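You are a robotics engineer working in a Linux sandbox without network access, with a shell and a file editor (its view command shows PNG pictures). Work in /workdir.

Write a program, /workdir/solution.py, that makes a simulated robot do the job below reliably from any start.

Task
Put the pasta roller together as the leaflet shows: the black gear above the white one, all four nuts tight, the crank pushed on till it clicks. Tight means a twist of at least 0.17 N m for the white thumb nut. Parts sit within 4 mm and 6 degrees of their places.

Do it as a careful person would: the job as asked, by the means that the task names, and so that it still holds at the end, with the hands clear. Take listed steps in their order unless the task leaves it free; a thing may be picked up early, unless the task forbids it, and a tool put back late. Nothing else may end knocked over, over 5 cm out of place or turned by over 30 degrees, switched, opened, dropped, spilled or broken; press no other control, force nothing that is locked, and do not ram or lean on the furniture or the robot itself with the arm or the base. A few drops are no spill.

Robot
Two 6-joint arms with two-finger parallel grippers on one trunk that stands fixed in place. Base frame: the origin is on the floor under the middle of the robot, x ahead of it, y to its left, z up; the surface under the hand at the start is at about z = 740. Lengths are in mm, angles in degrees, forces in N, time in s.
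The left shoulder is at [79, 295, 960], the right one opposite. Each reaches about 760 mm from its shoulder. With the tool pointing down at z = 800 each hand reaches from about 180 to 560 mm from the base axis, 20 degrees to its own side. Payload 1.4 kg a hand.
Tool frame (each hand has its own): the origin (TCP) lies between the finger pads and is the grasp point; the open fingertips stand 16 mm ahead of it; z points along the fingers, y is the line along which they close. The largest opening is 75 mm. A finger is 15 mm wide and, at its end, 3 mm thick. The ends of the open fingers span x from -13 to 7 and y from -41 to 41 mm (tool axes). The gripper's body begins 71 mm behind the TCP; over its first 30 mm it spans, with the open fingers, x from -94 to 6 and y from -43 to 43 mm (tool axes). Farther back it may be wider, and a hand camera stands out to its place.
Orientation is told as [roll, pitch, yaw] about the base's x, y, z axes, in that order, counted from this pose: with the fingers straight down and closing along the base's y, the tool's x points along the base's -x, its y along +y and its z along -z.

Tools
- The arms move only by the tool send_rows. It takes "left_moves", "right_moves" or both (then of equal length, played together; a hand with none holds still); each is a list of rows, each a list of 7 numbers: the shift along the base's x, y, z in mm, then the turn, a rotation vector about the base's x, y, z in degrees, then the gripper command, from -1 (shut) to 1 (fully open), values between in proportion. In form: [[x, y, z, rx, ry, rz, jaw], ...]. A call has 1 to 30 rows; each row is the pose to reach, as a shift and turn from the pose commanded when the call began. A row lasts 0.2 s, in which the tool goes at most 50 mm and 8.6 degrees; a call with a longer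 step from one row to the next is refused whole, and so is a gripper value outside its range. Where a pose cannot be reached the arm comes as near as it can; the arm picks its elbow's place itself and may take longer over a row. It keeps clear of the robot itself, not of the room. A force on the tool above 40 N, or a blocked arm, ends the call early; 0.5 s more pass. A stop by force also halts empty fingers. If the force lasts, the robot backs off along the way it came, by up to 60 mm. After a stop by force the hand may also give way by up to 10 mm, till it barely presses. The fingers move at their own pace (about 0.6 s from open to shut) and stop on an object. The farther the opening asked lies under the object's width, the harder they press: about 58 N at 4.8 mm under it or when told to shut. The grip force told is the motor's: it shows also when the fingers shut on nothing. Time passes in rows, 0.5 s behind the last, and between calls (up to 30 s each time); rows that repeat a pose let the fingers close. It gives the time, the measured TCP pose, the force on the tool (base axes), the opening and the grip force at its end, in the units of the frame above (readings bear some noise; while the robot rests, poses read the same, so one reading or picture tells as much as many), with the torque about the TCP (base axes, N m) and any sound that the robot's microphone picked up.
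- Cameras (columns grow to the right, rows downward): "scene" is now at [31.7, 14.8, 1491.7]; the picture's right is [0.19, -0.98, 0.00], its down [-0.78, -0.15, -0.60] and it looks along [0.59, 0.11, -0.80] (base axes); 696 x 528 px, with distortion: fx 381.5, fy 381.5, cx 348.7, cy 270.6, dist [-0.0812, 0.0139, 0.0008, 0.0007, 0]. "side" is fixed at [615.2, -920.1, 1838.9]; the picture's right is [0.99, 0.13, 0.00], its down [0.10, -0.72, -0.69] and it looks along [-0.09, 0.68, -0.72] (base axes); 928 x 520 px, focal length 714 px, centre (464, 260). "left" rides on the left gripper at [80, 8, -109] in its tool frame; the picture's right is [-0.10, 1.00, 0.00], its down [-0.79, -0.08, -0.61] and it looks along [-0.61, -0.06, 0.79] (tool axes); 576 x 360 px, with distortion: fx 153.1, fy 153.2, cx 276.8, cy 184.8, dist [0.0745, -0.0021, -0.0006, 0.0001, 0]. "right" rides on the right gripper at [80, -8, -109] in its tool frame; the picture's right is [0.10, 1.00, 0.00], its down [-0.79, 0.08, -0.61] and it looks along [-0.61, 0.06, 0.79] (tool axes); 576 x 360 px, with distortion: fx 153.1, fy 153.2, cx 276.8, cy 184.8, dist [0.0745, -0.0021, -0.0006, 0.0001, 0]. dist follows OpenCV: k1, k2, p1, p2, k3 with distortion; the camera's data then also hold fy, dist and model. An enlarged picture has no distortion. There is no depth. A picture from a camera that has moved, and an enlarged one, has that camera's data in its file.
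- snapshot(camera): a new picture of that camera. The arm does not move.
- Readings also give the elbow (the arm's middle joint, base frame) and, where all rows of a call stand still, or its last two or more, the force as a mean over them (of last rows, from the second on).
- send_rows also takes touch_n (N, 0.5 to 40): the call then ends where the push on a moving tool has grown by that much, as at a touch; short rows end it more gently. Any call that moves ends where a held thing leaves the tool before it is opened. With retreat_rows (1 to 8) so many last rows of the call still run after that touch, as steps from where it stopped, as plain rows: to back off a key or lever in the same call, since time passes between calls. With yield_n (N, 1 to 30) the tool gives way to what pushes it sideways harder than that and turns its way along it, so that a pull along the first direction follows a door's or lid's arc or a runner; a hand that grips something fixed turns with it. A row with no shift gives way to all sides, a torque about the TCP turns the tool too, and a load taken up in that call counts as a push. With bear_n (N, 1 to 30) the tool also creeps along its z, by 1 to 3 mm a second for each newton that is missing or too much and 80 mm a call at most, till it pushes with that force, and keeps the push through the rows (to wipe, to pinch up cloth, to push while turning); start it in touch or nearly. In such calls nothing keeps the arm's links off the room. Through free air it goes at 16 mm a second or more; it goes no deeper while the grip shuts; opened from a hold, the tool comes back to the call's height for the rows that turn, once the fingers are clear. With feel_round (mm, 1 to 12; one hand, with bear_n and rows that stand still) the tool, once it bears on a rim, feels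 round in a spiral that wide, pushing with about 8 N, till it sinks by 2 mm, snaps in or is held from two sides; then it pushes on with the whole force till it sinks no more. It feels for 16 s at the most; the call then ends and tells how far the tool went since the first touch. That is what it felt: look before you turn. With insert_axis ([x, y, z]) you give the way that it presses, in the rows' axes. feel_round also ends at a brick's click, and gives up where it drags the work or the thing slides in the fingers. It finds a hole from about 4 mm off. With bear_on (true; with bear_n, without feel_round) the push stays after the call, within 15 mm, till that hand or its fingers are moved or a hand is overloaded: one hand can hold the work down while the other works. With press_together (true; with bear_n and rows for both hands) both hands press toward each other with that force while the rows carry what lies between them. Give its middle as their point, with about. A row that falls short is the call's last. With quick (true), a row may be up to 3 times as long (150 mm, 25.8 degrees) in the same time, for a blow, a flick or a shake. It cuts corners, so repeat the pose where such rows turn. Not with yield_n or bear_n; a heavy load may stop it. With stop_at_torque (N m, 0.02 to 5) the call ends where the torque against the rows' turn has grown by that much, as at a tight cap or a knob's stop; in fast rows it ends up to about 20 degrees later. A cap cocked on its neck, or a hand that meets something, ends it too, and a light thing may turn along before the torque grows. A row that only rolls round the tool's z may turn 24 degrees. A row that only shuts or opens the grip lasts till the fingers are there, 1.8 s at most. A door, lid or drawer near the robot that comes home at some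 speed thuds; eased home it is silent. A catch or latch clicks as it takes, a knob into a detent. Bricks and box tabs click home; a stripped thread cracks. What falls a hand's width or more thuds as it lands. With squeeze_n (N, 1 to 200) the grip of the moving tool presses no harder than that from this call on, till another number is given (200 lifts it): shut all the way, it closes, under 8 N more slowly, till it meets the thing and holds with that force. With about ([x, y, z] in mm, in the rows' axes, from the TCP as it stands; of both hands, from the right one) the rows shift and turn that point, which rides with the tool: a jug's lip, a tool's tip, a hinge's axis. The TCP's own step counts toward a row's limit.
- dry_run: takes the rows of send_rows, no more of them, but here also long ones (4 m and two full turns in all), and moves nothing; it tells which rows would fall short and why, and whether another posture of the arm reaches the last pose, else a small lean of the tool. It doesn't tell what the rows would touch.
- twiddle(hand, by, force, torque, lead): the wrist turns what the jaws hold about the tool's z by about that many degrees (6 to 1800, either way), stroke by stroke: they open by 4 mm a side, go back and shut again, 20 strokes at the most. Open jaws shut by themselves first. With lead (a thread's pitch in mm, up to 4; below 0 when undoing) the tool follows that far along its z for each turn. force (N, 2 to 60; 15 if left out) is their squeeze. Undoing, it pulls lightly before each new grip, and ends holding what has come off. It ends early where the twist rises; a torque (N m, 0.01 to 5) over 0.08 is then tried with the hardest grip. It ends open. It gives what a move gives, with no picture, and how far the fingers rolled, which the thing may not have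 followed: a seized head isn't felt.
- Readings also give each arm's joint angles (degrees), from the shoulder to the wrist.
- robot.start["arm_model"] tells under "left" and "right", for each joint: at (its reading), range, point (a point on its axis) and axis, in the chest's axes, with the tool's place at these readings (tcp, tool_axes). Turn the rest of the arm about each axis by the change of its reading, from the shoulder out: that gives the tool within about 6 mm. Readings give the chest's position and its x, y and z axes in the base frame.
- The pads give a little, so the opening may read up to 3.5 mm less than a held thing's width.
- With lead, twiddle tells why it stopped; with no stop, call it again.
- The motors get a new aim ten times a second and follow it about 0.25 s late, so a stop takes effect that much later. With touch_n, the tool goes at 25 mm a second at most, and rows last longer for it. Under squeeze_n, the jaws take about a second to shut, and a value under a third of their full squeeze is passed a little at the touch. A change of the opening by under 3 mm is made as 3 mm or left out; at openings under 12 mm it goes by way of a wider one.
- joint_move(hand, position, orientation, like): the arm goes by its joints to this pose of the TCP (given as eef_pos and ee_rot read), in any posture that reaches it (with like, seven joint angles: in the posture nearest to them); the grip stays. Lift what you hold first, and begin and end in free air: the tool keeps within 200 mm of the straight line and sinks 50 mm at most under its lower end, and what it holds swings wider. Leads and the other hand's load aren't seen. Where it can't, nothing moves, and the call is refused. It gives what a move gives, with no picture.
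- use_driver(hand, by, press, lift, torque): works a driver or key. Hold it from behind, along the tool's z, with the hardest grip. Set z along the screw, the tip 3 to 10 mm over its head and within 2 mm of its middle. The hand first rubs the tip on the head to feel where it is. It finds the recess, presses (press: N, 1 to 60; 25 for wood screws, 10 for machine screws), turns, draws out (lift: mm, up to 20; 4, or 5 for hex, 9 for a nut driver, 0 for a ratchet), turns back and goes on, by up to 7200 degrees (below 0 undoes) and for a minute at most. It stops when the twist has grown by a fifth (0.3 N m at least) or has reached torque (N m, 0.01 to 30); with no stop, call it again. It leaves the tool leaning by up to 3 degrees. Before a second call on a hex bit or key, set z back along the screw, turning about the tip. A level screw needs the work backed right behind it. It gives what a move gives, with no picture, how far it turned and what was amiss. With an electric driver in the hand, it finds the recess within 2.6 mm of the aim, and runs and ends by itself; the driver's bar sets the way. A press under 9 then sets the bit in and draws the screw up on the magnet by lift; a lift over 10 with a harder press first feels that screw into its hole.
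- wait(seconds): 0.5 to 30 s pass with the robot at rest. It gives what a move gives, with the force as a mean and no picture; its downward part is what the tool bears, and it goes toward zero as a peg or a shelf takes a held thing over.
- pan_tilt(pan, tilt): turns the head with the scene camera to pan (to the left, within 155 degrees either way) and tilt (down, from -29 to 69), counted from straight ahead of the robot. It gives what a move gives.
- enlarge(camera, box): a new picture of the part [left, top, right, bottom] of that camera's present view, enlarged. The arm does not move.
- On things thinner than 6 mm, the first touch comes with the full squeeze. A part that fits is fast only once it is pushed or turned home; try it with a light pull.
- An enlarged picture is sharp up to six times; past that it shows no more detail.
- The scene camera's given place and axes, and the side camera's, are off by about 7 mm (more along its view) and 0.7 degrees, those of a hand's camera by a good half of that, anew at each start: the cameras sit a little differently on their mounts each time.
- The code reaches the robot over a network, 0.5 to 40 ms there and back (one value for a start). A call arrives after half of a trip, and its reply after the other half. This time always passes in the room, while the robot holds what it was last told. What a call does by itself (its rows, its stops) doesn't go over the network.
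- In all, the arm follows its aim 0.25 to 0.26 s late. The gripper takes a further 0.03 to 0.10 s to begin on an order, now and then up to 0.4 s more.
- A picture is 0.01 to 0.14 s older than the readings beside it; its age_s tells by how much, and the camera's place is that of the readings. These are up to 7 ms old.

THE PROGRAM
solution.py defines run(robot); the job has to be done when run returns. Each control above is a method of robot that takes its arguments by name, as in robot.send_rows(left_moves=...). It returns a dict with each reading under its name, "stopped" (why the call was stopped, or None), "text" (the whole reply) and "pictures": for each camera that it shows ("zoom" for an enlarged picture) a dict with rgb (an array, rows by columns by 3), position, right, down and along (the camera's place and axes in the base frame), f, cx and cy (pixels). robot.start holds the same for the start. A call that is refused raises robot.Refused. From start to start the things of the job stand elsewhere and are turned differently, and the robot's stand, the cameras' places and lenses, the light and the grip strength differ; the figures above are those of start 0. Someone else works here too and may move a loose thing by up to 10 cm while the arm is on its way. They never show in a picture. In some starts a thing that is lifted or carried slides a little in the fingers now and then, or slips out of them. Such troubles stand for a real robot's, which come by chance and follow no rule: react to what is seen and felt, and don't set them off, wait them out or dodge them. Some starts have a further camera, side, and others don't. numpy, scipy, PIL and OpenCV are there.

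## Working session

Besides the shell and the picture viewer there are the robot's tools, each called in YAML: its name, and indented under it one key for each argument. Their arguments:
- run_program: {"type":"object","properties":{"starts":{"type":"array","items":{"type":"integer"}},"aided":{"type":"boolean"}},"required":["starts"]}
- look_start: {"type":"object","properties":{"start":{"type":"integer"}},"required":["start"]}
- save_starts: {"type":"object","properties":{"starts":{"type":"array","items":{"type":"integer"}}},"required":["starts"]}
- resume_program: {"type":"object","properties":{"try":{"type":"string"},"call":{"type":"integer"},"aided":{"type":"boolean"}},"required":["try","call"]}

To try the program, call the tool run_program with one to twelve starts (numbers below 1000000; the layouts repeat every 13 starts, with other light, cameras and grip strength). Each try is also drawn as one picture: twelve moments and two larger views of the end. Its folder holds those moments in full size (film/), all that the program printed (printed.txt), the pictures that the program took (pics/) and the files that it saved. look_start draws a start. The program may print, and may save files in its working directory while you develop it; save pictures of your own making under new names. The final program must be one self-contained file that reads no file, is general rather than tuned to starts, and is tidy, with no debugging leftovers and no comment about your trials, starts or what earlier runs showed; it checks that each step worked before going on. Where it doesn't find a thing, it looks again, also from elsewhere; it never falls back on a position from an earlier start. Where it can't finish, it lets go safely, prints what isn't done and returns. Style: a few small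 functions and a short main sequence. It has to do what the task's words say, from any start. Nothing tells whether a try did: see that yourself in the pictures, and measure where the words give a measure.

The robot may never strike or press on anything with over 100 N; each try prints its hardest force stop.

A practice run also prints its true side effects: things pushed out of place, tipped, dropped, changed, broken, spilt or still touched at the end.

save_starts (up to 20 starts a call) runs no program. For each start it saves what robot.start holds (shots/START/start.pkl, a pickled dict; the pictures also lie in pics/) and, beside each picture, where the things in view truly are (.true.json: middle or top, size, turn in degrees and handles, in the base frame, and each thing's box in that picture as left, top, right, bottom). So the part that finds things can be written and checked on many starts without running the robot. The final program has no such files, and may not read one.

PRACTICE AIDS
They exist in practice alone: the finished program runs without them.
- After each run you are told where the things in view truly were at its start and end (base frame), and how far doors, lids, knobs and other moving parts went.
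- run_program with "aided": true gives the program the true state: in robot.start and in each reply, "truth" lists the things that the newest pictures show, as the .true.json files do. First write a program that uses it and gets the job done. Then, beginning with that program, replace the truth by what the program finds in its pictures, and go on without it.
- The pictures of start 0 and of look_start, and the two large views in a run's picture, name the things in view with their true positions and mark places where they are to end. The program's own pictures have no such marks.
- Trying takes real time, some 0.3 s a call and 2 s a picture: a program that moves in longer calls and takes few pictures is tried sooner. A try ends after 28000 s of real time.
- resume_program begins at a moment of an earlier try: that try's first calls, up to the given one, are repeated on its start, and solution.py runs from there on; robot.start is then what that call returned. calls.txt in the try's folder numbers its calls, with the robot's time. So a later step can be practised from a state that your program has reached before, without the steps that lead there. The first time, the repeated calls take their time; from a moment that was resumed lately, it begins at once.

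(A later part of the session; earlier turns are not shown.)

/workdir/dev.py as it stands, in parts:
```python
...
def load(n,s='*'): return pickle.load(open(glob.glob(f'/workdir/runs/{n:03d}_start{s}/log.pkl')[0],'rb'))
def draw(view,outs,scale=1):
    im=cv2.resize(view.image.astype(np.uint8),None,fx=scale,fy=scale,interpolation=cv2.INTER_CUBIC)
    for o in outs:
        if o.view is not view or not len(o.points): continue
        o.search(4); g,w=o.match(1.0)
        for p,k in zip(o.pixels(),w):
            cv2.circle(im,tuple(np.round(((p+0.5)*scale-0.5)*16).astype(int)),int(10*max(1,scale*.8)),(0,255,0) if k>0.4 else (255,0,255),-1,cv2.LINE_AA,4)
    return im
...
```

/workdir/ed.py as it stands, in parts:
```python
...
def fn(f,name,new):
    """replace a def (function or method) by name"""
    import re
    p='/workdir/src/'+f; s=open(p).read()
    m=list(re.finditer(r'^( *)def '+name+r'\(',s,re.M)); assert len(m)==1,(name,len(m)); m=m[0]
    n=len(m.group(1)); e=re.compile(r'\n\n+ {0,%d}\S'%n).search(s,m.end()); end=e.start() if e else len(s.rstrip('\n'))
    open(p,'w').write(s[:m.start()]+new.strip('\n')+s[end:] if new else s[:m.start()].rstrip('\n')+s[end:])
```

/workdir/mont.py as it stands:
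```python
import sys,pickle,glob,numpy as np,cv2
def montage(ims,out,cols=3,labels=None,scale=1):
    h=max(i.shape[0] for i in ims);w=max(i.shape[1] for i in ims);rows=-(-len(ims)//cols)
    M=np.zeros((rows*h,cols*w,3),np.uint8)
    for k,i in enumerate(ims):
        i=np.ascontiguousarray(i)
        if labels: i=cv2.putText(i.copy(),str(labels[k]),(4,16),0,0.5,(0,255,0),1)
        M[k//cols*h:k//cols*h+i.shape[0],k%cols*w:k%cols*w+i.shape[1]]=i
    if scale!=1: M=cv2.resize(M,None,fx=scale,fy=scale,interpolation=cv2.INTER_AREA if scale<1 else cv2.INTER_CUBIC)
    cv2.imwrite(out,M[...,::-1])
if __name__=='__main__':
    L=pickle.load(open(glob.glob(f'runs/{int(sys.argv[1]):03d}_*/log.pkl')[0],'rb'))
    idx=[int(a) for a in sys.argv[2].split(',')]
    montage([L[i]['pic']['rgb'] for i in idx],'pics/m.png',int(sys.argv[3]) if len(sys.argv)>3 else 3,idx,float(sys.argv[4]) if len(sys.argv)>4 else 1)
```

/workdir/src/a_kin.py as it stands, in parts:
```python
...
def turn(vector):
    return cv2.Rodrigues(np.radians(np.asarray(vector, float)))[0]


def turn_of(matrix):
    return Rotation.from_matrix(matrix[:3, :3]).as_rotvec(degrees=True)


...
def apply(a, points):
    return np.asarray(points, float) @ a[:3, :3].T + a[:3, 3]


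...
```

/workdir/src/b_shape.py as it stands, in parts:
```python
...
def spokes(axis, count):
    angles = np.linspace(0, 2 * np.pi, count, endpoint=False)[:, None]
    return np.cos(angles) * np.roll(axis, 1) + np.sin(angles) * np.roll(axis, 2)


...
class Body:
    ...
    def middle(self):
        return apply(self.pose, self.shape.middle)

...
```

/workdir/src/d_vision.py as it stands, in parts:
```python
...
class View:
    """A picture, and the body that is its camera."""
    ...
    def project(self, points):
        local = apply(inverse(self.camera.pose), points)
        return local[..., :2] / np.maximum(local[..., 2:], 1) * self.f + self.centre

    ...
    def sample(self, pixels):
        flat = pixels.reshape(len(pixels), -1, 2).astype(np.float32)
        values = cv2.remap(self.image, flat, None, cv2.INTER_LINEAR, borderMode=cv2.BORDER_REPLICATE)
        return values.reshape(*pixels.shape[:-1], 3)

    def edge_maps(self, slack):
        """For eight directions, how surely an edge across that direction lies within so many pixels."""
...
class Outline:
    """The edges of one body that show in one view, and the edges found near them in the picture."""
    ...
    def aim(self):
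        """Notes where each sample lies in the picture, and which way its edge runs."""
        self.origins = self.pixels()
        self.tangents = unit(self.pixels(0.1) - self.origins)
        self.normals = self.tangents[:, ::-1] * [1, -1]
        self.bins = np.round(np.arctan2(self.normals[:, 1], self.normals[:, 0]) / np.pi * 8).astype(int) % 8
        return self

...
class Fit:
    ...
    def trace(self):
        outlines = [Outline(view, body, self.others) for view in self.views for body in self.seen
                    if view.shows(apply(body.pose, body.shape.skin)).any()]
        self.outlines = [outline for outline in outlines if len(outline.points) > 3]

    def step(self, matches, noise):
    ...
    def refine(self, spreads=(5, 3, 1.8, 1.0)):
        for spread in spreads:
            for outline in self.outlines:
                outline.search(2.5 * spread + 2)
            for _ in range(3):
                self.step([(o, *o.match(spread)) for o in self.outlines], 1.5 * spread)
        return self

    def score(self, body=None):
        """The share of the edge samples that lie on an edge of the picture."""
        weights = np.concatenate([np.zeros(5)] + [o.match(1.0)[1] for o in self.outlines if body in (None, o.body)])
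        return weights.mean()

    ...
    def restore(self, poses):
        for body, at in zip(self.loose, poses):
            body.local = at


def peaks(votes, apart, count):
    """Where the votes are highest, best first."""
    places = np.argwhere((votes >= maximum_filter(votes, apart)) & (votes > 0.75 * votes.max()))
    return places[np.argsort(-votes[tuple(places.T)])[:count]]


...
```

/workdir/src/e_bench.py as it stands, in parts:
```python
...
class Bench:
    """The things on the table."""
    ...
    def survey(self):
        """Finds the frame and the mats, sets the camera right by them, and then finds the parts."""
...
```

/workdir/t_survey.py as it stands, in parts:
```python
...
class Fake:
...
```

```bash
cd /workdir && cat src/d_vision.py src/e_bench.py
```

```text
# ---------------------------------------------------------------- fitting shapes to pictures

def camera_pose(picture):
    u, _, v = np.linalg.svd(np.c_[picture["right"], picture["down"], picture["along"]])
    return pose(picture["position"], u @ v)


class View:
    """A picture, and the body that is its camera."""

    def __init__(self, picture, camera):
        self.camera, self.f, self.centre = camera, picture["f"], np.array([picture["cx"], picture["cy"]])
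        self.image = cv2.GaussianBlur(np.asarray(picture["rgb"], np.float32), (0, 0), 0.8)
        self.size = np.array(self.image.shape[1::-1])

    def project(self, points):
        local = apply(inverse(self.camera.pose), points)
        return local[..., :2] / np.maximum(local[..., 2:], 1) * self.f + self.centre

    def enlarged(self, robot, points, border):
        """A new, enlarged view of these points."""
        pixels = np.clip(self.project(points), self.centre - 0.9 * self.f, self.centre + 0.9 * self.f)
        box = np.clip([pixels.min(0) - border, pixels.max(0) + border], 0, self.size)
        reply = robot.enlarge(camera=self.camera.name, box=box.astype(int).ravel().tolist())
        return View(reply["pictures"]["zoom"], self.camera)

    def scale(self, point):
        """Pixels to a mm."""
        return self.f / length(point - self.camera.pose[:3, 3])

    def shows(self, points):
        pixels = self.project(points)
        return ((pixels > 4) & (pixels < self.size - 5)).all(-1)

    def hidden(self, points, body, margin):
        """Which of the points this body hides."""
        box, pixels = self.project(body.vertices), self.project(points)
        near = np.flatnonzero(((pixels > box.min(0) - 10) & (pixels < box.max(0) + 10)).all(1))
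        result = np.zeros(len(points), bool)
        if len(near):
            eye = apply(inverse(body.pose), self.camera.pose[:3, 3])
            sight = apply(inverse(body.pose), points[near]) - eye
            result[near] = body.shape.cast(eye, unit(sight), margin)[0] < length(sight) - 3 * max(margin, 0)
        return result

    def sample(self, pixels):
        flat = pixels.reshape(len(pixels), -1, 2).astype(np.float32)
        values = cv2.remap(self.image, flat, None, cv2.INTER_LINEAR, borderMode=cv2.BORDER_REPLICATE)
        return values.reshape(*pixels.shape[:-1], 3)

    def edge_maps(self, slack):
        """For eight directions, how surely an edge across that direction lies within so many pixels."""
        image = cv2.GaussianBlur(self.image, (0, 0), 0.9)
        gx, gy = cv2.Sobel(image, -1, 1, 0, scale=0.125), cv2.Sobel(image, -1, 0, 1, scale=0.125)
        xx, xy, yy = (gx * gx).sum(2), (gx * gy).sum(2), (gy * gy).sum(2)
        disc = cv2.getStructuringElement(cv2.MORPH_ELLIPSE, (2 * int(0.6 * slack) + 1,) * 2)
        maps = [np.maximum((xx - yy) * cos + 2 * xy * sin, 0) / (xx + yy + 16)
                for cos, sin, _ in spokes(Z, 8).astype(np.float32)]
        return np.array([cv2.GaussianBlur(cv2.dilate(m ** 2, disc), (0, 0), max(1.2, 0.6 * slack)) for m in maps])


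class Outline:
    """The edges of one body that show in one view, and the edges found near them in the picture."""

    def __init__(self, view, body, others=()):
        self.view, self.body = view, body
        eye = apply(inverse(body.pose), view.camera.pose[:3, 3])
        points, directions = body.shape.edges(eye)
        world = apply(body.pose, points)
        sideways = np.cross(unit(points - eye), directions)
        index = np.flatnonzero(view.shows(world) & (length(sideways) > 0.25))
        for other in dict.fromkeys([body, *others]):
            index = index[~view.hidden(world[index], other, 0.5 if other.shape in FINGERS and other != body else -0.1)]
        sight = points[index] - eye
        beside = unit(sideways[index]) * np.maximum(0.3, 1.2 * length(sight) / view.f)[:, None]
        (near, face), (far, other_face) = (body.shape.cast(eye, unit(sight + way * beside)) for way in SIGNS)
        hole = body.shape.samples[index, 7] > 0
        crease = hole | (((face * other_face).sum(1) < 0.75) & (np.minimum(near, far) < np.inf))
        self.outer = (np.isinf(near + far) | hole)[crease]
        self.index = index[crease]
        self.points, self.directions = points[self.index], directions[self.index]

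    def pixels(self, ahead=0.0):
        return self.view.project(apply(self.body.pose, self.points + ahead * self.directions))

    def aim(self):
        """Notes where each sample lies in the picture, and which way its edge runs."""
        self.origins = self.pixels()
        self.tangents = unit(self.pixels(0.1) - self.origins)
        self.normals = self.tangents[:, ::-1] * [1, -1]
        self.bins = np.round(np.arctan2(self.normals[:, 1], self.normals[:, 0]) / np.pi * 8).astype(int) % 8
        return self

    def search(self, reach):
        """Lists the picture's edges across each sample, up to reach pixels away."""
        self.aim()
        steps = np.arange(-int(reach) - 2, int(reach) + 3)
        grid = (self.origins[:, None, None] + steps[:, None, None] * self.normals[:, None, None]
                + np.array([-3, -1.5, 0, 1.5, 3])[:, None] * self.tangents[:, None, None])
        profile = self.view.sample(grid).mean(2)
        slope = length(profile[:, 2:] - profile[:, :-2]) / 2
        before, here, after = slope[:, :-2], slope[:, 1:-1], slope[:, 2:]
        peak = (here > before) & (here >= after) & (here > 2.0)
        self.offsets = steps[2:-2] + peak * 0.5 * (before - after) / np.minimum(before + after - 2 * here, -1e-6)
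        self.strengths = peak * here

    def travel(self):
        """How far each sample has moved across its edge since it was noted."""
        return ((self.pixels() - self.origins) * self.normals).sum(1)

    def match(self, spread):
        """Distance of each sample from its likeliest edge, and the weight of that match."""
        gaps = self.travel()[:, None] - self.offsets
        best = np.arange(len(gaps)), (self.strengths * np.exp(-0.5 * (gaps / max(spread, 1.5)) ** 2)).argmax(1)
        trust = np.where(self.outer | (spread < 2), 1, 0.15) * np.exp(-0.5 * (gaps[best] / spread) ** 2)
        return gaps[best], trust * self.strengths[best] ** 2 / (self.strengths[best] ** 2 + 16)

    def gradients(self):
        """The samples in the room, and the change of each gap as its sample moves."""
        world, camera = apply(self.body.pose, self.points), self.view.camera.pose
        local = apply(inverse(camera), world)
        inward = -(self.normals * local[:, :2]).sum(1) / local[:, 2]
        return world, np.c_[self.normals, inward] * (self.view.f / local[:, 2:]) @ camera[:3, :3].T

    def jacobian(self, bodies):
        """The change of each gap as each of these bodies is nudged."""
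        world, gradient = self.gradients()
        blocks = []
        for body in bodies:
            axes = (self.body.rides_on(body) - self.view.camera.rides_on(body)) * body.pose[:3, :3]
            blocks += [gradient @ axes, np.radians(np.cross(world - body.pose[:3, 3], gradient)) @ axes]
        return np.hstack(blocks)


def leeway(spreads, body=None, pivot=None):
    """The covariance of a body's pose that may shift and turn so much: by its own axes, or by those of a pivot."""
    to_body = pose() if body is None else inverse(body.pose) @ pivot
    carry = block_diag(to_body[:3, :3], to_body[:3, :3])
    carry[:3, 3:] = np.radians(np.cross(to_body[:3, 3], to_body[:3, :3], axis=0))
    return carry @ np.diag(np.square(spreads)) @ carry.T


def lying(body, shift, spin, rise=0.05):
    """The leeway of a body that lies on something level."""
    return leeway([shift, shift, rise, 0.02, 0.02, spin], body, pose(body.middle))


class Fit:
    """Moves the loose bodies, each within its leeway, till the seen bodies match the views."""

    def __init__(self, views, seen, loose, others=()):
        self.views, self.seen, self.others = views, seen, [*seen, *others]
        self.loose, self.priors = list(loose), [body.local for body in loose]
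        self.stiffness = block_diag(*[np.linalg.inv(spread) for spread in loose.values()])
        self.trace()

    def trace(self):
        outlines = [Outline(view, body, self.others) for view in self.views for body in self.seen
                    if view.shows(apply(body.pose, body.shape.skin)).any()]
        self.outlines = [outline for outline in outlines if len(outline.points) > 3]

    def step(self, matches, noise):
        drift = np.concatenate([difference(prior, body.local) for prior, body in zip(self.priors, self.loose)])
        self.hessian, slope = self.stiffness, self.stiffness @ drift
        for outline, gaps, weights in matches:
            jacobian = outline.jacobian(self.loose)
            weighted = jacobian.T * weights / noise ** 2
            self.hessian, slope = self.hessian + weighted @ jacobian, slope + weighted @ gaps
        for body, change in zip(self.loose, np.linalg.solve(self.hessian, -slope).reshape(-1, 6)):
            body.local = nudged(body.local, change)

    def refine(self, spreads=(5, 3, 1.8, 1.0)):
        for spread in spreads:
            for outline in self.outlines:
                outline.search(2.5 * spread + 2)
            for _ in range(3):
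                self.step([(o, *o.match(spread)) for o in self.outlines], 1.5 * spread)
        return self

    def score(self, body=None):
        """The share of the edge samples that lie on an edge of the picture."""
        weights = np.concatenate([np.zeros(5)] + [o.match(1.0)[1] for o in self.outlines if body in (None, o.body)])
        return weights.mean()

    def likely_shifts(self, reach, count):
        """The shifts in the picture at which the outlines lie best on its edges."""
        maps = np.pad(self.views[0].edge_maps(1.5), ((0, 0), (reach, reach), (reach, reach)), constant_values=0.1)
        samples = [sample for o in self.outlines for sample in zip(o.aim().origins.round().astype(int), o.bins)]
        votes = np.zeros((2 * reach + 1,) * 2, np.float32)
        for (u, v), k in samples[::len(samples) // 500 + 1]:
            votes += maps[k, v:v + 2 * reach + 1, u:u + 2 * reach + 1]
        return [peak[::-1] - reach for peak in peaks(votes, 7, count)]

    def seek(self, reach, tries=3):
        """Tries the likeliest shifts within so many pixels, and keeps the one that ends best."""
        begin, results = [body.local for body in self.loose], []
        for shift in self.likely_shifts(int(reach), tries):
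            self.restore(begin)
            wanted = [outline.aim().normals @ shift for outline in self.outlines]
            for _ in range(2):
                self.step([(o, o.travel() - way, np.ones(len(way))) for o, way in zip(self.outlines, wanted)], 10)
            results.append((self.refine().score(), [body.local for body in self.loose]))
        self.restore(max(results, key=lambda result: result[0], default=(0, begin))[1])
        self.trace()
        return self.refine((2.5, 1.5, 1.0))

    def restore(self, poses):
        for body, at in zip(self.loose, poses):
            body.local = at


def peaks(votes, apart, count):
    """Where the votes are highest, best first."""
    places = np.argwhere((votes >= maximum_filter(votes, apart)) & (votes > 0.75 * votes.max()))
    return places[np.argsort(-votes[tuple(places.T)])[:count]]


def guesses(view, shape, stances, centre, reach, count):
    """The poses, each a stance moved to within reach of the centre, at which a shape best meets the view's edges."""
    step = max(1.2, length(shape.half) / 16)
    size, corner = int(2 * reach / step), centre - reach * (X + Y)
    maps = view.edge_maps(step * view.scale(centre))
    lens = np.c_[view.f * X, view.f * Y, [*view.centre, 1]] @ inverse(view.camera.pose)[:3]
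    votes = np.zeros((len(stances), size, size), np.float32)
    for stance, tally in zip(stances, votes):
        outline = Outline(view, Body(shape, pose(centre) @ stance)).aim()
        weights = np.cumsum(1 + 2.0 * outline.outer)
        for k in np.searchsorted(weights, np.linspace(0, weights[-1], 60)) if len(weights) else ():
            grid_to_picture = lens @ np.c_[[step, 0, 0, 0], [0, step, 0, 0], [*corner + apply(stance, outline.points[k]), 1]]
            tally += cv2.warpPerspective(maps[outline.bins[k]], grid_to_picture, (size, size),
                                         flags=cv2.INTER_NEAREST | cv2.WARP_INVERSE_MAP)
    return [pose(corner + step * (i * X + j * Y)) @ stances[k] for k, j, i in peaks(votes, (3, 9, 9), count)]


# ---------------------------------------------------------------- the bench, as the head's camera sees it

CRADLE = 4.5  # by how much their cradle raises the rollers
AREAS = [(x, y) for x in (560, 340) for y in (400, 130, -140, -340, 600)]


def stance(shape, rest, spin):
    """The pose of a shape that lies in this way with its middle over the origin."""
    at = turned(spin * Z) @ turned(rest) @ pose(-shape.middle)
    return pose(-apply(at, shape.vertices)[:, 2].min() * Z) @ at


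def gear_matches(view, body):
    """Whether a roller has a gear of its colour at the right end."""
    if "roller" not in body.name:
        return True
    rings = [apply(body.pose, x * X + 12 * spokes(X, 24)) for x in (-99, 99)]
    gear, bare = (np.median(view.sample(view.project(ring)).sum(1)) for ring in rings)
    return gear < 0.7 * bare if "black" in body.name else gear > 1.05 * bare


class Bench:
    """The things on the table."""

    def __init__(self, robot):
        robot.pan_tilt(pan=10, tilt=55)
        picture = robot.snapshot(camera="scene")["pictures"]["scene"]
        self.robot, self.things = robot, []
        self.whole = View(picture, Body(None, camera_pose(picture), name="scene"))

    def all(self, name):
        return [thing for thing in self.things if thing.name == name]

    def floor(self, place):
        """The point of the table, or of a mat, under this place."""
        point = np.array([*place[:2], TABLE_Z + 4.0])
        return point + (4 if any(mat.shape.distance(apply(inverse(mat.pose), [point])) < 0
                                 for mat in self.all("mat")) else -4) * Z

    def view(self, place, reach):
        corners = self.floor(place) + list(product((-reach, reach), (-reach, reach), (0, 70)))
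        return self.whole.enlarged(self.robot, corners, 0)

    def candidate(self, view, name, at):
        """A thing of this kind fitted to the view near this pose, and how well it shows there."""
        body = Body(KINDS[name].shape, at, name=name)
        if name != "mat":
            sight = body.middle - view.camera.pose[:3, 3]
            rise = (self.floor(body.middle) - body.vertices.min(0))[2] + CRADLE * ("roller" in name)
            body.local = pose(sight / sight[2] * rise) @ at
        slack = max(2.5, length(body.shape.half) / 16 * view.scale(body.middle))
        fit = Fit([view], [body], {body: lying(body, 8, 8)}, self.things).refine(np.geomspace(slack, 1, 4))
        shown = sum(len(o.points) for o in fit.outlines) / max(len(Outline(view, body).points), 1)
        return fit.score() * min(1, shown / 0.7) * gear_matches(view, body) * view.shows(body.vertices).mean(), body

    def find(self, name, count, areas, reach, rests=(UPRIGHT,)):
        """Adds up to so many things of a kind, each within reach of a place that one of the views shows."""
        kind, candidates, found = KINDS[name], [], []
        stances = [stance(kind.shape, rest, spin) for rest in rests for spin in range(0, kind.rests[rest], 6)]
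        for view, place in areas:
            poses = guesses(view, kind.shape, stances, self.floor(place), reach, 2 * kind.count + 2 * len(rests))
            candidates += [self.candidate(view, name, at) for at in poses]
        for score, body in sorted(candidates, key=lambda candidate: -candidate[0]):
            rivals = [thing for thing in self.things if (thing.name == "mat") == (name == "mat")]
            apart = all(length(body.middle - rival.middle) > 1.5 * body.shape.half[:2].min() for rival in rivals)
            if len(found) < count and score > 0.45 and apart and clearance([body], rivals) > -2:
                found.append(body)
                self.things.append(body)
        return found

    def survey(self):
        """Finds the frame and the mats, sets the camera right by them, and then finds the parts."""
        overview, areas = self.whole.enlarged(self.robot, list(product((250, 750), (-400, 650), [TABLE_Z])), 0), []
        for name in ("frame", "mat"):
            found = self.find(name, KINDS[name].count, [(overview, (500, y)) for y in (-170, 130, 430)], 200)
            areas += [(self.view(thing.middle, 160), thing.middle) for thing in found]
            loose = {self.whole.camera: leeway([5, 5, 10, 0.7, 0.7, 0.7]), **{t: lying(t, 30, 5) for t in self.things}}
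            Fit([view for view, _ in areas], self.things, loose).refine((8, 5, 3, 1.8, 1.0))
        self.complete(areas[1:])
        if self.missing():
            self.complete([(self.view(place, 190), place) for place in AREAS])

    def missing(self):
        return {name: kind.count - len(self.all(name)) for name, kind in KINDS.items() if len(self.all(name)) < kind.count}

    def complete(self, areas):
        for name, count in self.missing().items():
            self.find(name, count, areas, 150)
```

```bash
cd /workdir && cat dev.py ed.py t_survey.py; cat solution.py | head -80
```

```text
import pickle,glob,time,json,os,sys
for f in sorted(glob.glob('/workdir/src/[a-y]_*.py')): exec(compile(open(f).read(),f,'exec'))
from mont import montage
np.set_printoptions(precision=2,suppress=True,linewidth=170)
def rd(r,h): return pose(r[h+'_eef_pos'], Rotation.from_euler('xyz',r[h+'_ee_rot'],degrees=True).as_matrix()@DOWN)
def load(n,s='*'): return pickle.load(open(glob.glob(f'/workdir/runs/{n:03d}_start{s}/log.pkl')[0],'rb'))
def draw(view,outs,scale=1):
    im=cv2.resize(view.image.astype(np.uint8),None,fx=scale,fy=scale,interpolation=cv2.INTER_CUBIC)
    for o in outs:
        if o.view is not view or not len(o.points): continue
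        o.search(4); g,w=o.match(1.0)
        for p,k in zip(o.pixels(),w):
            cv2.circle(im,tuple(np.round(((p+0.5)*scale-0.5)*16).astype(int)),int(10*max(1,scale*.8)),(0,255,0) if k>0.4 else (255,0,255),-1,cv2.LINE_AA,4)
    return im
def truth_bodies(things):
    out=[]
    for t in things:
        n=t['name']; c=np.array(t['centre']); y=t['yaw']
        k=[k for k,w in (('frame','frame'),('tray','tray'),('feed table','feed'),('block','block'),('white roller','white-g'),('black roller','black-g'),('bridge','bridge'),('nut','nut'),('crank','crank')) if w in n][0]
        if 'roller' in k: T=pose(c,turn((y-90)*Z))@pose([5 if k[0]=='w' else -4,0,0])
        else: T=pose([c[0],c[1],t['foot_top_z'][0]],turn(y*Z))
        out.append(Body(KINDS[k].shape,T,name=k))
    return out
def start_truth(s):
    T={}
    for f in glob.glob(f'/workdir/shots/{s%13}/pics/*.true.json'):
        for t in json.load(open(f))['things']: T[(t['name'],tuple(t['centre']))]=t
    return truth_bodies(T.values())
def sub(f,*pairs):
    p='/workdir/src/'+f; s=open(p).read()
    for a,b in zip(pairs[::2],pairs[1::2]):
        assert s.count(a)==1,(f,s.count(a),a)
        s=s.replace(a,b)
    open(p,'w').write(s)
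def fn(f,name,new):
    """replace a def (function or method) by name"""
    import re
    p='/workdir/src/'+f; s=open(p).read()
    m=list(re.finditer(r'^( *)def '+name+r'\(',s,re.M)); assert len(m)==1,(name,len(m)); m=m[0]
    n=len(m.group(1)); e=re.compile(r'\n\n+ {0,%d}\S'%n).search(s,m.end()); end=e.start() if e else len(s.rstrip('\n'))
    open(p,'w').write(s[:m.start()]+new.strip('\n')+s[end:] if new else s[:m.start()].rstrip('\n')+s[end:])
from dev import *
class Fake:
    def __init__(s,n): s.P=[e['pic'] for e in load(8,n) if e['kind']=='pic']
    def pan_tilt(s,**k): pass
    def snapshot(s,camera): return {'pictures':{'scene':s.P[0]}}
    def enlarge(s,camera,box):
        u=(box[0]+box[2])/2
        return {'pictures':{'zoom':s.P[1 if box[2]-box[0]>300 else 2 if u<290 else 3 if u<400 else 4]}}
ims=[]
old=Bench.candidate; S={}
def cand(self,view,name,at):
    r=old(self,view,name,at); S.setdefault(name,[]).append(r); return r
Bench.candidate=cand
for n in map(int,sys.argv[1:]):
    S.clear(); t=time.time(); b=Bench(Fake(n)); c0=b.whole.camera.local; b.survey(); T=start_truth(n)
    print(n,'%.0fs'%(time.time()-t),b.missing(),difference(c0,b.whole.camera.local))
    for k,c in S.items():
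        F=b.all(k); bad=[s for s,x in c if all(length(x.middle-f.middle)>25 or ('roller' in k and x.pose[1,0]>0) for f in F)]
        print('  ',k,np.array([s for s,x in c if x in F]),'false %.2f'%max(bad,default=0),*[min((f.middle-t.middle for t in T if t.name==k),key=length).round(1) for f in F if k not in('mat','crank')])
from itertools import combinations, product

import cv2
import numpy as np
from scipy.spatial import ConvexHull
from scipy.spatial.transform import Rotation

X, Y, Z = np.eye(3)


# ---------------------------------------------------------------- poses (4 x 4, mm, degrees)

def turn(vector):
    return Rotation.from_rotvec(np.asarray(vector, float), degrees=True).as_matrix()


def turn_of(matrix):
    return Rotation.from_matrix(matrix[:3, :3]).as_rotvec(degrees=True)


def pose(place=(0, 0, 0), axes=np.eye(3)):
    result = np.eye(4)
    result[:3, :3], result[:3, 3] = axes, place
    return result


def inverse(a):
    return pose(-a[:3, :3].T @ a[:3, 3], a[:3, :3].T)


def apply(a, points):
    return np.asarray(points, float) @ a[:3, :3].T + a[:3, 3]


def shifted(a, shift):
    return pose(a[:3, 3] + shift, a[:3, :3])


def unit(v):
    return v / np.maximum(np.linalg.norm(v, axis=-1, keepdims=True), 1e-9)


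def heading(a):
    return np.degrees(np.arctan2(a[1, 0], a[0, 0]))


def wrap(angle, period=360):
    return (angle + period / 2) % period - period / 2


# ---------------------------------------------------------------- arm kinematics

DOWN = np.diag([-1.0, 1.0, -1.0])
ARM_BASE = {"left": np.array([60.0, 300, 960]), "right": np.array([60.0, -300, 960])}
UPPER_ARM, FOREARM, WRIST, HAND = 264.0, np.array([245.0, 0, 60]), 74.0, np.array([44.0, 0, 166.3])
JOINT_RANGE = np.array([[-148, 148], [-88, 118], [2, 175], [-88, 88], [-88, 88], [-118, 118]])


def joints_for(hand, tool):
    """Joint angles that give this tool pose; None where it is beyond the arm's length."""
    wrist = tool[:3, 3] - tool[:3, :3] @ HAND - ARM_BASE[hand]
    swing = np.degrees(np.arctan2(wrist[1], wrist[0]))
    pitch, lean, roll = Rotation.from_matrix(turn(-swing * Z) @ tool[:3, :3] @ DOWN).as_euler("YXZ", degrees=True)
    out = np.hypot(*wrist[:2]) - 20 + WRIST * np.sin(np.radians(pitch))
    up = wrist[2] + WRIST * np.cos(np.radians(pitch))
    fore = np.linalg.norm(FOREARM)
    cosine = (out ** 2 + up ** 2 - UPPER_ARM ** 2 - fore ** 2) / (2 * UPPER_ARM * fore)
    if abs(cosine) > 1:
        return None
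    bend = np.arccos(cosine)
    shoulder = np.degrees(np.arctan2(out, up) - np.arctan2(fore * np.sin(bend), UPPER_ARM + fore * cosine))
    elbow = np.degrees(bend + np.arctan2(FOREARM[2], FOREARM[0]))
    return np.array([swing, shoulder, elbow, pitch - shoulder - elbow + 180, lean, roll])


def chain(hand, q):
    """Tool pose, and a point and the direction of each joint's axis."""
    links = [(ARM_BASE[hand], Z, q[0]), (20 * X, Y, q[1]), (UPPER_ARM * Z, Y, q[2] - 90),
             (FOREARM, Y, q[3] - 90), (-WRIST * Z, X, q[4]), (0 * Z, Z, q[5])]
    at, points, axes = np.eye(4), [], []
```

View /workdir/start0/pics/000_scene.png

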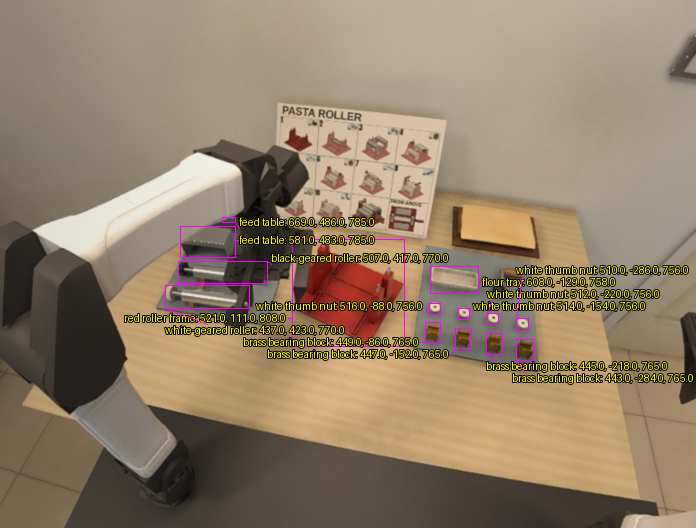

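View /workdir/start0/pics/000_side.png

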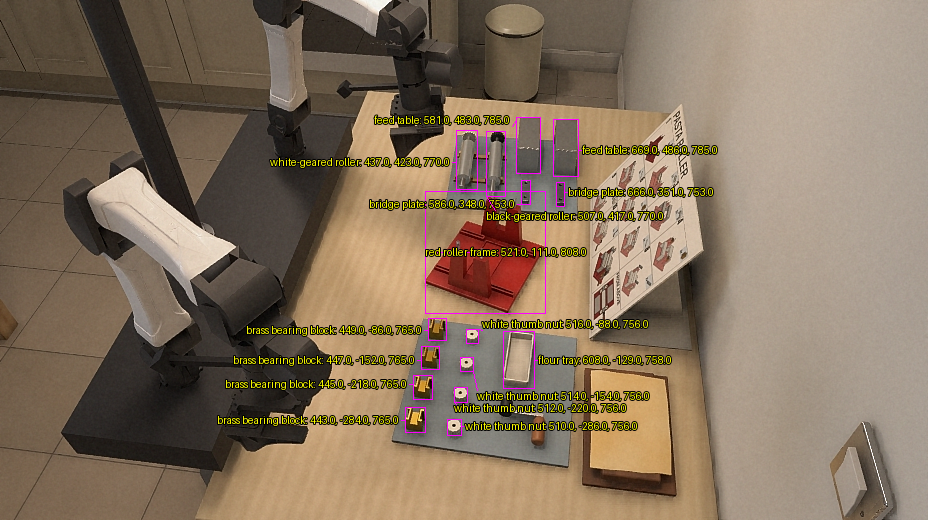

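```bash
cd /workdir && cat exp/base.py; echo ------; cat exp/e5.py; echo -----; cat exp/e6.py; cat mont.py; ls pics | head -50
```

```text
import pickle, time, os
LOG=[]
def rd(r,h): return pose(r[h+'_eef_pos'], Rotation.from_euler('xyz',r[h+'_ee_rot'],degrees=True).as_matrix()@DOWN)
class Bot:
    def __init__(s,robot):
        s.r=robot; s.last=robot.start; s.cmd={h:rd(s.last,h) for h in ARM_BASE}; s.jaw={h:1 for h in ARM_BASE}
        s.f=open('log.txt','w')
    def p(s,*a): print(*a,file=s.f,flush=True)
    def rec(s,kind,r,**k):
        if 'left_eef_pos' in r: s.last=r
        LOG.append(dict(kind=kind,read={k:v for k,v in s.last.items() if k not in('pictures','text')},cmd={h:c.copy() for h,c in s.cmd.items()},**k))
    def go(s,h,T,jaw=None,v=35,w=7,hold=0,**kw):
        if jaw is not None: s.jaw[h]=jaw
        c=s.cmd[h]; d=T[:3,3]-c[:3,3]; a=turn_of(T[:3,:3]@c[:3,:3].T)
        n=int(max(1,np.ceil(np.linalg.norm(d)/v),np.ceil(np.linalg.norm(a)/w)))
        if n+hold>30:
            s.go(h,pose(c[:3,3]+d/2,turn(a/2)@c[:3,:3]),v=v,w=w,**kw); return s.go(h,T,v=v,w=w,hold=hold,**kw)
        rows=[[*map(float,np.r_[d,a]*min(i,n)/n),s.jaw[h]] for i in range(1,n+1+hold)]
        t=time.time()
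        r=s.r.send_rows(**{h+'_moves':rows},**kw); s.cmd[h]=T.copy(); s.rec('go',r,hand=h)
        m=rd(r,h)
        s.p(h,'t',r['time_s'],'to',T[:3,3].round(1),'err',(m[:3,3]-T[:3,3]).round(1),turn_of(m[:3,:3]@T[:3,:3].T).round(1),'F',r[h+'_contact_force'],'q',r[h+'_joint angles'],'w',r[h+'_grip_width'],r['stopped'],'%.1fs'%(time.time()-t))
        return r
    def pic(s,cam,box=None,tag=''):
        t=time.time()
        r=s.r.snapshot(camera=cam) if box is None else s.r.enlarge(camera=cam,box=[int(b) for b in box])
        p=dict(r['pictures'][cam if box is None else 'zoom']); s.rec('pic',r,cam=cam,pic=p,tag=tag,truth=r.get('truth'))
        s.p('pic',len(LOG)-1,cam,box,tag,p['rgb'].shape,p['f'],'%.1fs'%(time.time()-t))
        return p
    def save(s): pickle.dump(LOG,open('log.pkl','wb'))
def tool(p,yaw=0,tilt=0,side=0):
    return pose(p,turn(Y*-tilt)@turn(X*side)@turn(Z*yaw)@DOWN)
def rtool(h,p,yaw=0,tilt=0,side=0):
    d=np.array(p)-ARM_BASE[h]; az=np.degrees(np.arctan2(d[1],d[0]))
    return pose(p,turn(Z*az)@turn(Y*-tilt)@turn(X*side)@turn(Z*yaw)@DOWN)
def run(robot):
    b=Bot(robot)
    try: main(b)
    finally: b.save()
------
def jgo(b,h,q,jaw):
    q0=joints_for(h,b.cmd[h]); n=int(np.ceil(abs(q-q0).sum()/7))
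    P=[chain(h,q0+(q-q0)*i/n)[0] for i in range(1,n+1)]
    for k in range(0,n,30):
        c=b.cmd[h]
        r=b.r.send_rows(**{h+'_moves':[[*map(float,p[:3,3]-c[:3,3]),*map(float,turn_of(p@inverse(c))),jaw] for p in P[k:k+30]]})
        b.cmd[h]=P[k:k+30][-1]; b.rec('go',r,hand=h); b.p(r['stopped'],joints_for(h,rd(r,h))-joints_for(h,b.cmd[h]))
    b.jaw[h]=jaw
def main(b):
    h='left'
    b.go(h,tool([230,450,1000]))
    r=b.r.pan_tilt(pan=0,tilt=62); b.p(r['text'],r['pictures'].keys())
    p=b.pic('scene')
    for q in ([-36.25,-17.52,116.56,1.66,-59.22,47.67],[-36.25,-17.52,116.56,1.66,-59.22,2],[-36.25,-17.52,116.56,1.66,-59.22,-42.3],[-36.25,-17.52,116.56,1.66,-59.22,100],[-31.79,-0.51,94.05,63.07,-69.82,84.36]):
        jgo(b,h,np.array(q),0.3)
        for c,w in (([-10,0,-70],130),([-25,0,-25],66)):
            l=(apply(rd(b.last,h),c)-p['position'])@np.c_[p['right'],p['down'],p['along']]; u,v=l[:2]/l[2]*p['f']+[p['cx'],p['cy']]
            b.pic('scene',[u-w*1.3,v-w,u+w*1.3,v+w],'finger')
    jgo(b,h,joints_for(h,rtool(h,[300,330,900])),1)
    for j in (1,.3,-.3,-.8):
        b.go(h,b.cmd[h],jaw=j,hold=3); b.pic(h,[145,115,409,280],'jaw')
    r=b.r.joint_move(hand=h,position=b.last['left_eef_pos'],orientation=b.last['left_ee_rot']); b.p(r['text']); b.cmd[h]=rd(b.last,h)
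    b.go(h,shifted(b.cmd[h],[0,0,-110]),hold=1)
    for k in range(14):
        b.go(h,shifted(b.cmd[h],[0,0,-4]))
    b.pic(h,[145,115,409,280],'touch')
    try:
        r=b.r.joint_move(hand=h,position=b.last['left_eef_pos'],orientation=b.last['left_ee_rot']); b.p(r['text']); b.cmd[h]=rd(b.last,h)
    except b.r.Refused as e: b.p('refused',e)
    r=b.go(h,shifted(b.cmd[h],[0,0,50])); b.p(r['text'])
-----
def main(b):
    for h,s in (('left',1),('right',-1)): b.go(h,tool([230,450*s,1000]))
    b.r.pan_tilt(pan=10,tilt=55)
    p=b.pic('scene'); T=LOG[-1]['truth']
    def box(c,r,top=60):
        P=np.array(list(product((c[0]-r[0],c[0]+r[0]),(c[1]-r[1],c[1]+r[1]),(740,740+top))))
        l=(P-p['position'])@np.c_[p['right'],p['down'],p['along']]; uv=l[:,:2]/l[:,2:]*p['f']+[p['cx'],p['cy']]
        lo,hi=uv.min(0),uv.max(0); half=((hi-lo)/[696,528]).max()*np.array([348,264]); return [*((lo+hi)/2-half),*((lo+hi)/2+half)]
    mid=lambda *w: np.mean([t['centre'] for t in T if any(k in t['name'] for k in w)],0)
    b.pic('scene',[100,80,596,456],'over')
    for c in (mid('geared','feed','bridge')-[20,0,0],mid('frame'),mid('nut')+[30,0,0]): b.pic('scene',box(c,(150,160)),'tile')
    for h,p in (('left',[400,380,880]),('right',[420,-160,860])):
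        b.go(h,rtool(h,p,0,10),hold=1); b.pic(h,[145,90,409,255],'jaw')
import sys,pickle,glob,numpy as np,cv2
def montage(ims,out,cols=3,labels=None,scale=1):
    h=max(i.shape[0] for i in ims);w=max(i.shape[1] for i in ims);rows=-(-len(ims)//cols)
    M=np.zeros((rows*h,cols*w,3),np.uint8)
    for k,i in enumerate(ims):
        i=np.ascontiguousarray(i)
        if labels: i=cv2.putText(i.copy(),str(labels[k]),(4,16),0,0.5,(0,255,0),1)
        M[k//cols*h:k//cols*h+i.shape[0],k%cols*w:k%cols*w+i.shape[1]]=i
    if scale!=1: M=cv2.resize(M,None,fx=scale,fy=scale,interpolation=cv2.INTER_AREA if scale<1 else cv2.INTER_CUBIC)
    cv2.imwrite(out,M[...,::-1])
if __name__=='__main__':
    L=pickle.load(open(glob.glob(f'runs/{int(sys.argv[1]):03d}_*/log.pkl')[0],'rb'))
    idx=[int(a) for a in sys.argv[2].split(',')]
    montage([L[i]['pic']['rgb'] for i in idx],'pics/m.png',int(sys.argv[3]) if len(sys.argv)>3 else 3,idx,float(sys.argv[4]) if len(sys.argv)>4 else 1)
all.png
m.png
m1.png
m2.png
```

```bash
cd /workdir && cat > t_r.py <<'E'
from dev import *
ims=[]
for n in (6,8,9,10,12):
    P=[e['pic'] for e in load(8,n) if e['kind']=='pic']
    ims.append(P[2]['rgb'][60:470,60:620])
P=[e['pic'] for e in load(8,8) if e['kind']=='pic']
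ims.append(P[5]['rgb'][:410,:560])
montage(ims,'pics/m.png',3)
E
python t_r.py
```

```text
(no output)
```

View /workdir/pics/m.png

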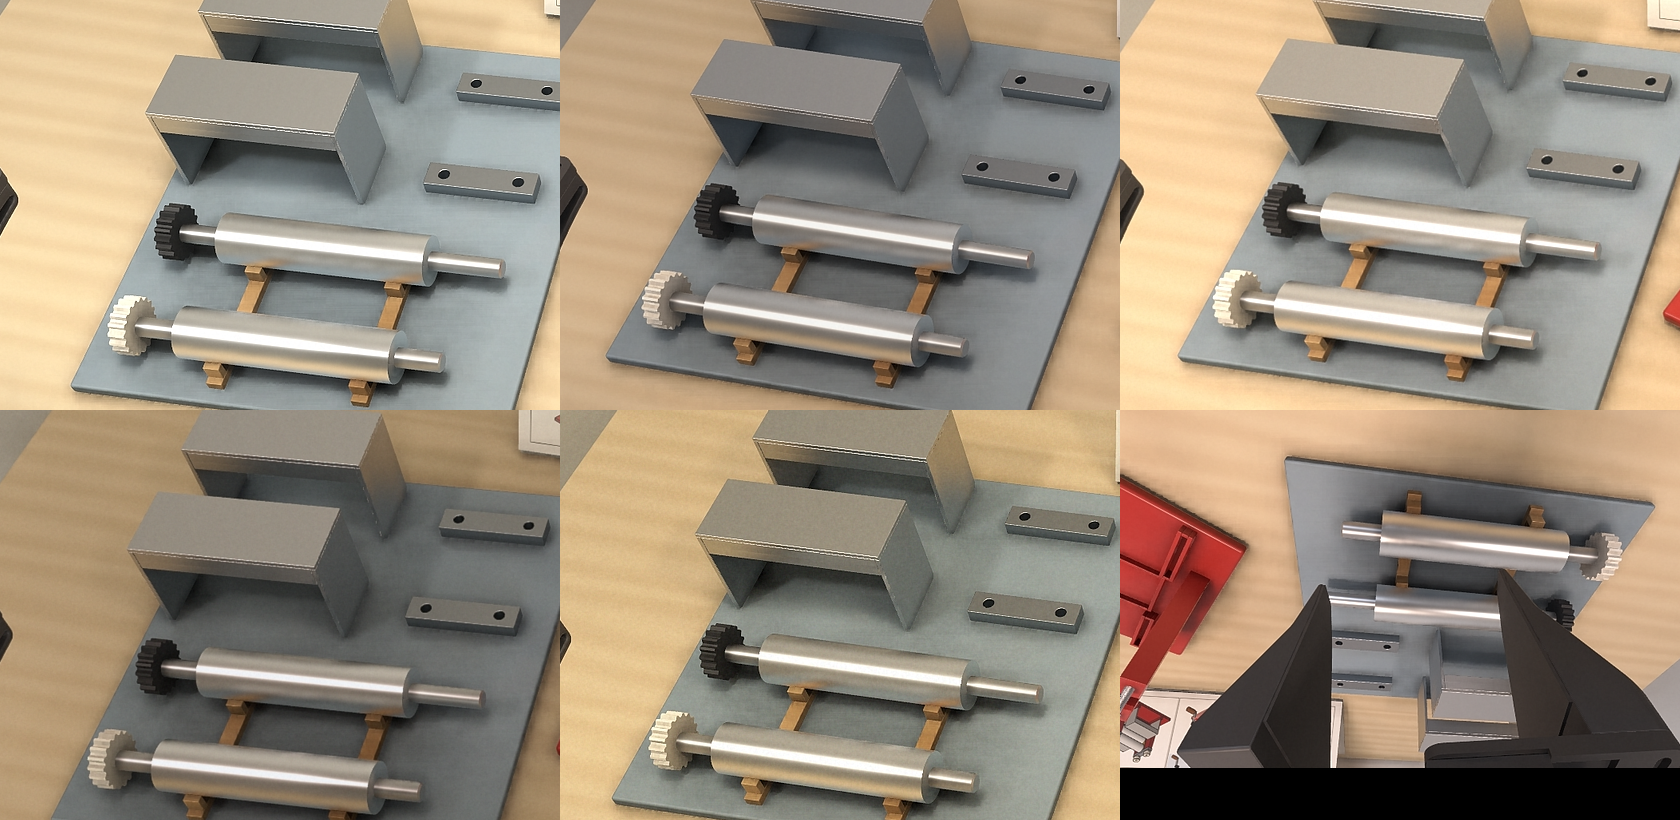

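```bash
cd /workdir && cat > /tmp/e.py <<'E'
import sys; sys.path.insert(0,'/workdir')
from ed import *
fn('e_bench.py','gear_matches','''
def gear_matches(view, body):
    """Whether a roller shows teeth of its colour at the right end."""
    if "roller" not in body.name:
        return True
    rings = [apply(body.pose, x * X + 16 * spokes(X, 80)) for x in (-99, 0, 99)]
    gear, drum, bare = (np.log(view.sample(view.project(ring)).sum(1) + 30) for ring in rings)
    toothed = np.percentile(np.abs(np.diff(gear)), 65) > 2 * np.percentile(np.abs(np.diff(bare)), 65)
    return toothed and (np.median(gear) < np.median(drum) - 0.5) == ("black" in body.name)
''')
fn('d_vision.py','likely_shifts','''
    def likely_moves(self, count):
        """Shifts and turns in the picture that lay the outlines on its edges, told as each sample's travel."""
        origins, normals, bins = (np.concatenate([getattr(o.aim(), name) for o in self.outlines])
                                  for name in ("origins", "normals", "bins"))
        jacobian = np.vstack([outline.jacobian(self.loose) for outline in self.outlines])
        spreads = np.sqrt((jacobian @ np.linalg.inv(self.stiffness) * jacobian).sum(1))
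        reach, view = int(np.clip(3 * np.percentile(spreads, 80), 8, 110)), self.views[0]
        maps = np.pad(view.edge_maps(max(1.5, reach / 25)), ((0, 0), (reach, reach), (reach, reach)), constant_values=0.1)
        rolled = [(origins - origins.mean(0)) @ turn(2 * k * Z)[:2, :2] + origins.mean(0)
                  for k in range(-(reach // 25), reach // 25 + 1)]
        votes = np.zeros((len(rolled), 2 * reach + 1, 2 * reach + 1), np.float32)
        for pixels, tally in zip(rolled, votes):
            for (u, v), k in list(zip(np.clip(pixels, 0, view.size - 1).round().astype(int), bins))[::len(bins) // 400 + 1]:
                tally += maps[k, v:v + 2 * reach + 1, u:u + 2 * reach + 1]
        return [((rolled[k] + [u - reach, v - reach] - origins) * normals).sum(1) for k, v, u in peaks(votes, (3, 7, 7), count)]
''')
fn('d_vision.py','seek','''
    def seek(self, tries=3):
        """Tries the likeliest moves, and keeps the one that ends best."""
        begin, results = [body.local for body in self.loose], []
        for travel in self.likely_moves(tries) if self.outlines else ():
            self.restore(begin)
            wanted = np.split(travel, np.cumsum([len(outline.aim().points) for outline in self.outlines]))
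            for _ in range(2):
                self.step([(o, o.travel() - way, np.ones(len(way))) for o, way in zip(self.outlines, wanted)], 30)
            results.append((self.refine().score(), [body.local for body in self.loose]))
        self.restore(max(results, key=lambda result: result[0], default=(0, begin))[1])
        self.trace()
        return self.refine((2.5, 1.5, 1.0))
''')
E
python /tmp/e.py; python t_survey.py 6 8 9 10 12 | grep -v -e block -e nut -e tray -e table -e bridge -e crank -e mat
```

```text
6 8s {} [ 0.09 -0.45 -1.96 -0.61 -0.48  0.35]
   frame [0.77] false 0.40 [-12.7  -8.8   0. ]
   black roller [0.79] false 0.00 [-12.8  -8.2  -0. ]
   white roller [0.78] false 0.40 [-12.3  -8.5  -0. ]
8 11s {'black roller': 1} [-0.08 -1.79 -9.93 -0.53  0.21 -0.18]
   frame [0.8] false 0.32 [-3.4 -0.7 -0. ]
   black roller [] false 0.42
   white roller [0.77] false 0.38 [-1.4  0.2 -0. ]
9 7s {} [  0.04  -2.45 -12.24  -0.81  -0.2    0.14]
   frame [0.74] false 0.37 [ 1.   3.6 -0. ]
   black roller [0.76] false 0.00 [-1.   4.8 -0. ]
   white roller [0.79] false 0.00 [-1.4  3.9 -0. ]
10 7s {} [ 0.05  1.16  3.21  0.75 -0.16  0.09]
   frame [0.68] false 0.40 [-8.8 -1.3 -0. ]
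   black roller [0.5] false 0.00 [-10.1  -1.2  -0. ]
   white roller [0.71] false 0.00 [-7.6 -0.6 -0. ]
12 9s {} [ 0.12  0.06 -2.1   0.55 -0.18  0.15]
   frame [0.78] false 0.38 [-3.6 -1.2 -0. ]
   black roller [0.79] false 0.00 [-2.  -0.3 -0. ]
   white roller [0.74] false 0.30 [-2.3 -0.  -0. ]
```

```bash
cd /workdir && cat > t_r.py <<'E'
import sys; sys.argv=sys.argv[:1]
exec(open('t_survey.py').read())
for n in (8,10):
    S.clear(); F=Fake(n); b=Bench(F); b.survey()
    v=View(F.P[2],b.whole.camera)
    for s,x in sorted(S['black roller'],key=lambda c:-c[0])[:1]:
        ims.append(draw(v,[Outline(v,x)],2)[400:800,350:1200])
    print([(round(s,2),x.middle.round(0),turn_of(x.pose)[2].round()) for s,x in S['black roller'][:4]])
montage(ims,'pics/m.png',2)
E
python t_r.py
```

```text
[(np.float64(0.42), array([501., 426., 770.]), np.float64(-92.0)), (np.float64(0.0), array([499., 432., 770.]), np.float64(92.0)), (np.float64(0.0), array([433., 435., 770.]), np.float64(90.0)), (np.float64(0.0), array([433., 455., 770.]), np.float64(-90.0))]
[(np.float64(0.0), array([414., 419., 770.]), np.float64(93.0)), (np.float64(0.0), array([484., 422., 770.]), np.float64(93.0)), (np.float64(0.5), array([482., 415., 770.]), np.float64(-85.0)), (np.float64(0.0), array([450., 417., 770.]), np.float64(115.0))]
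```

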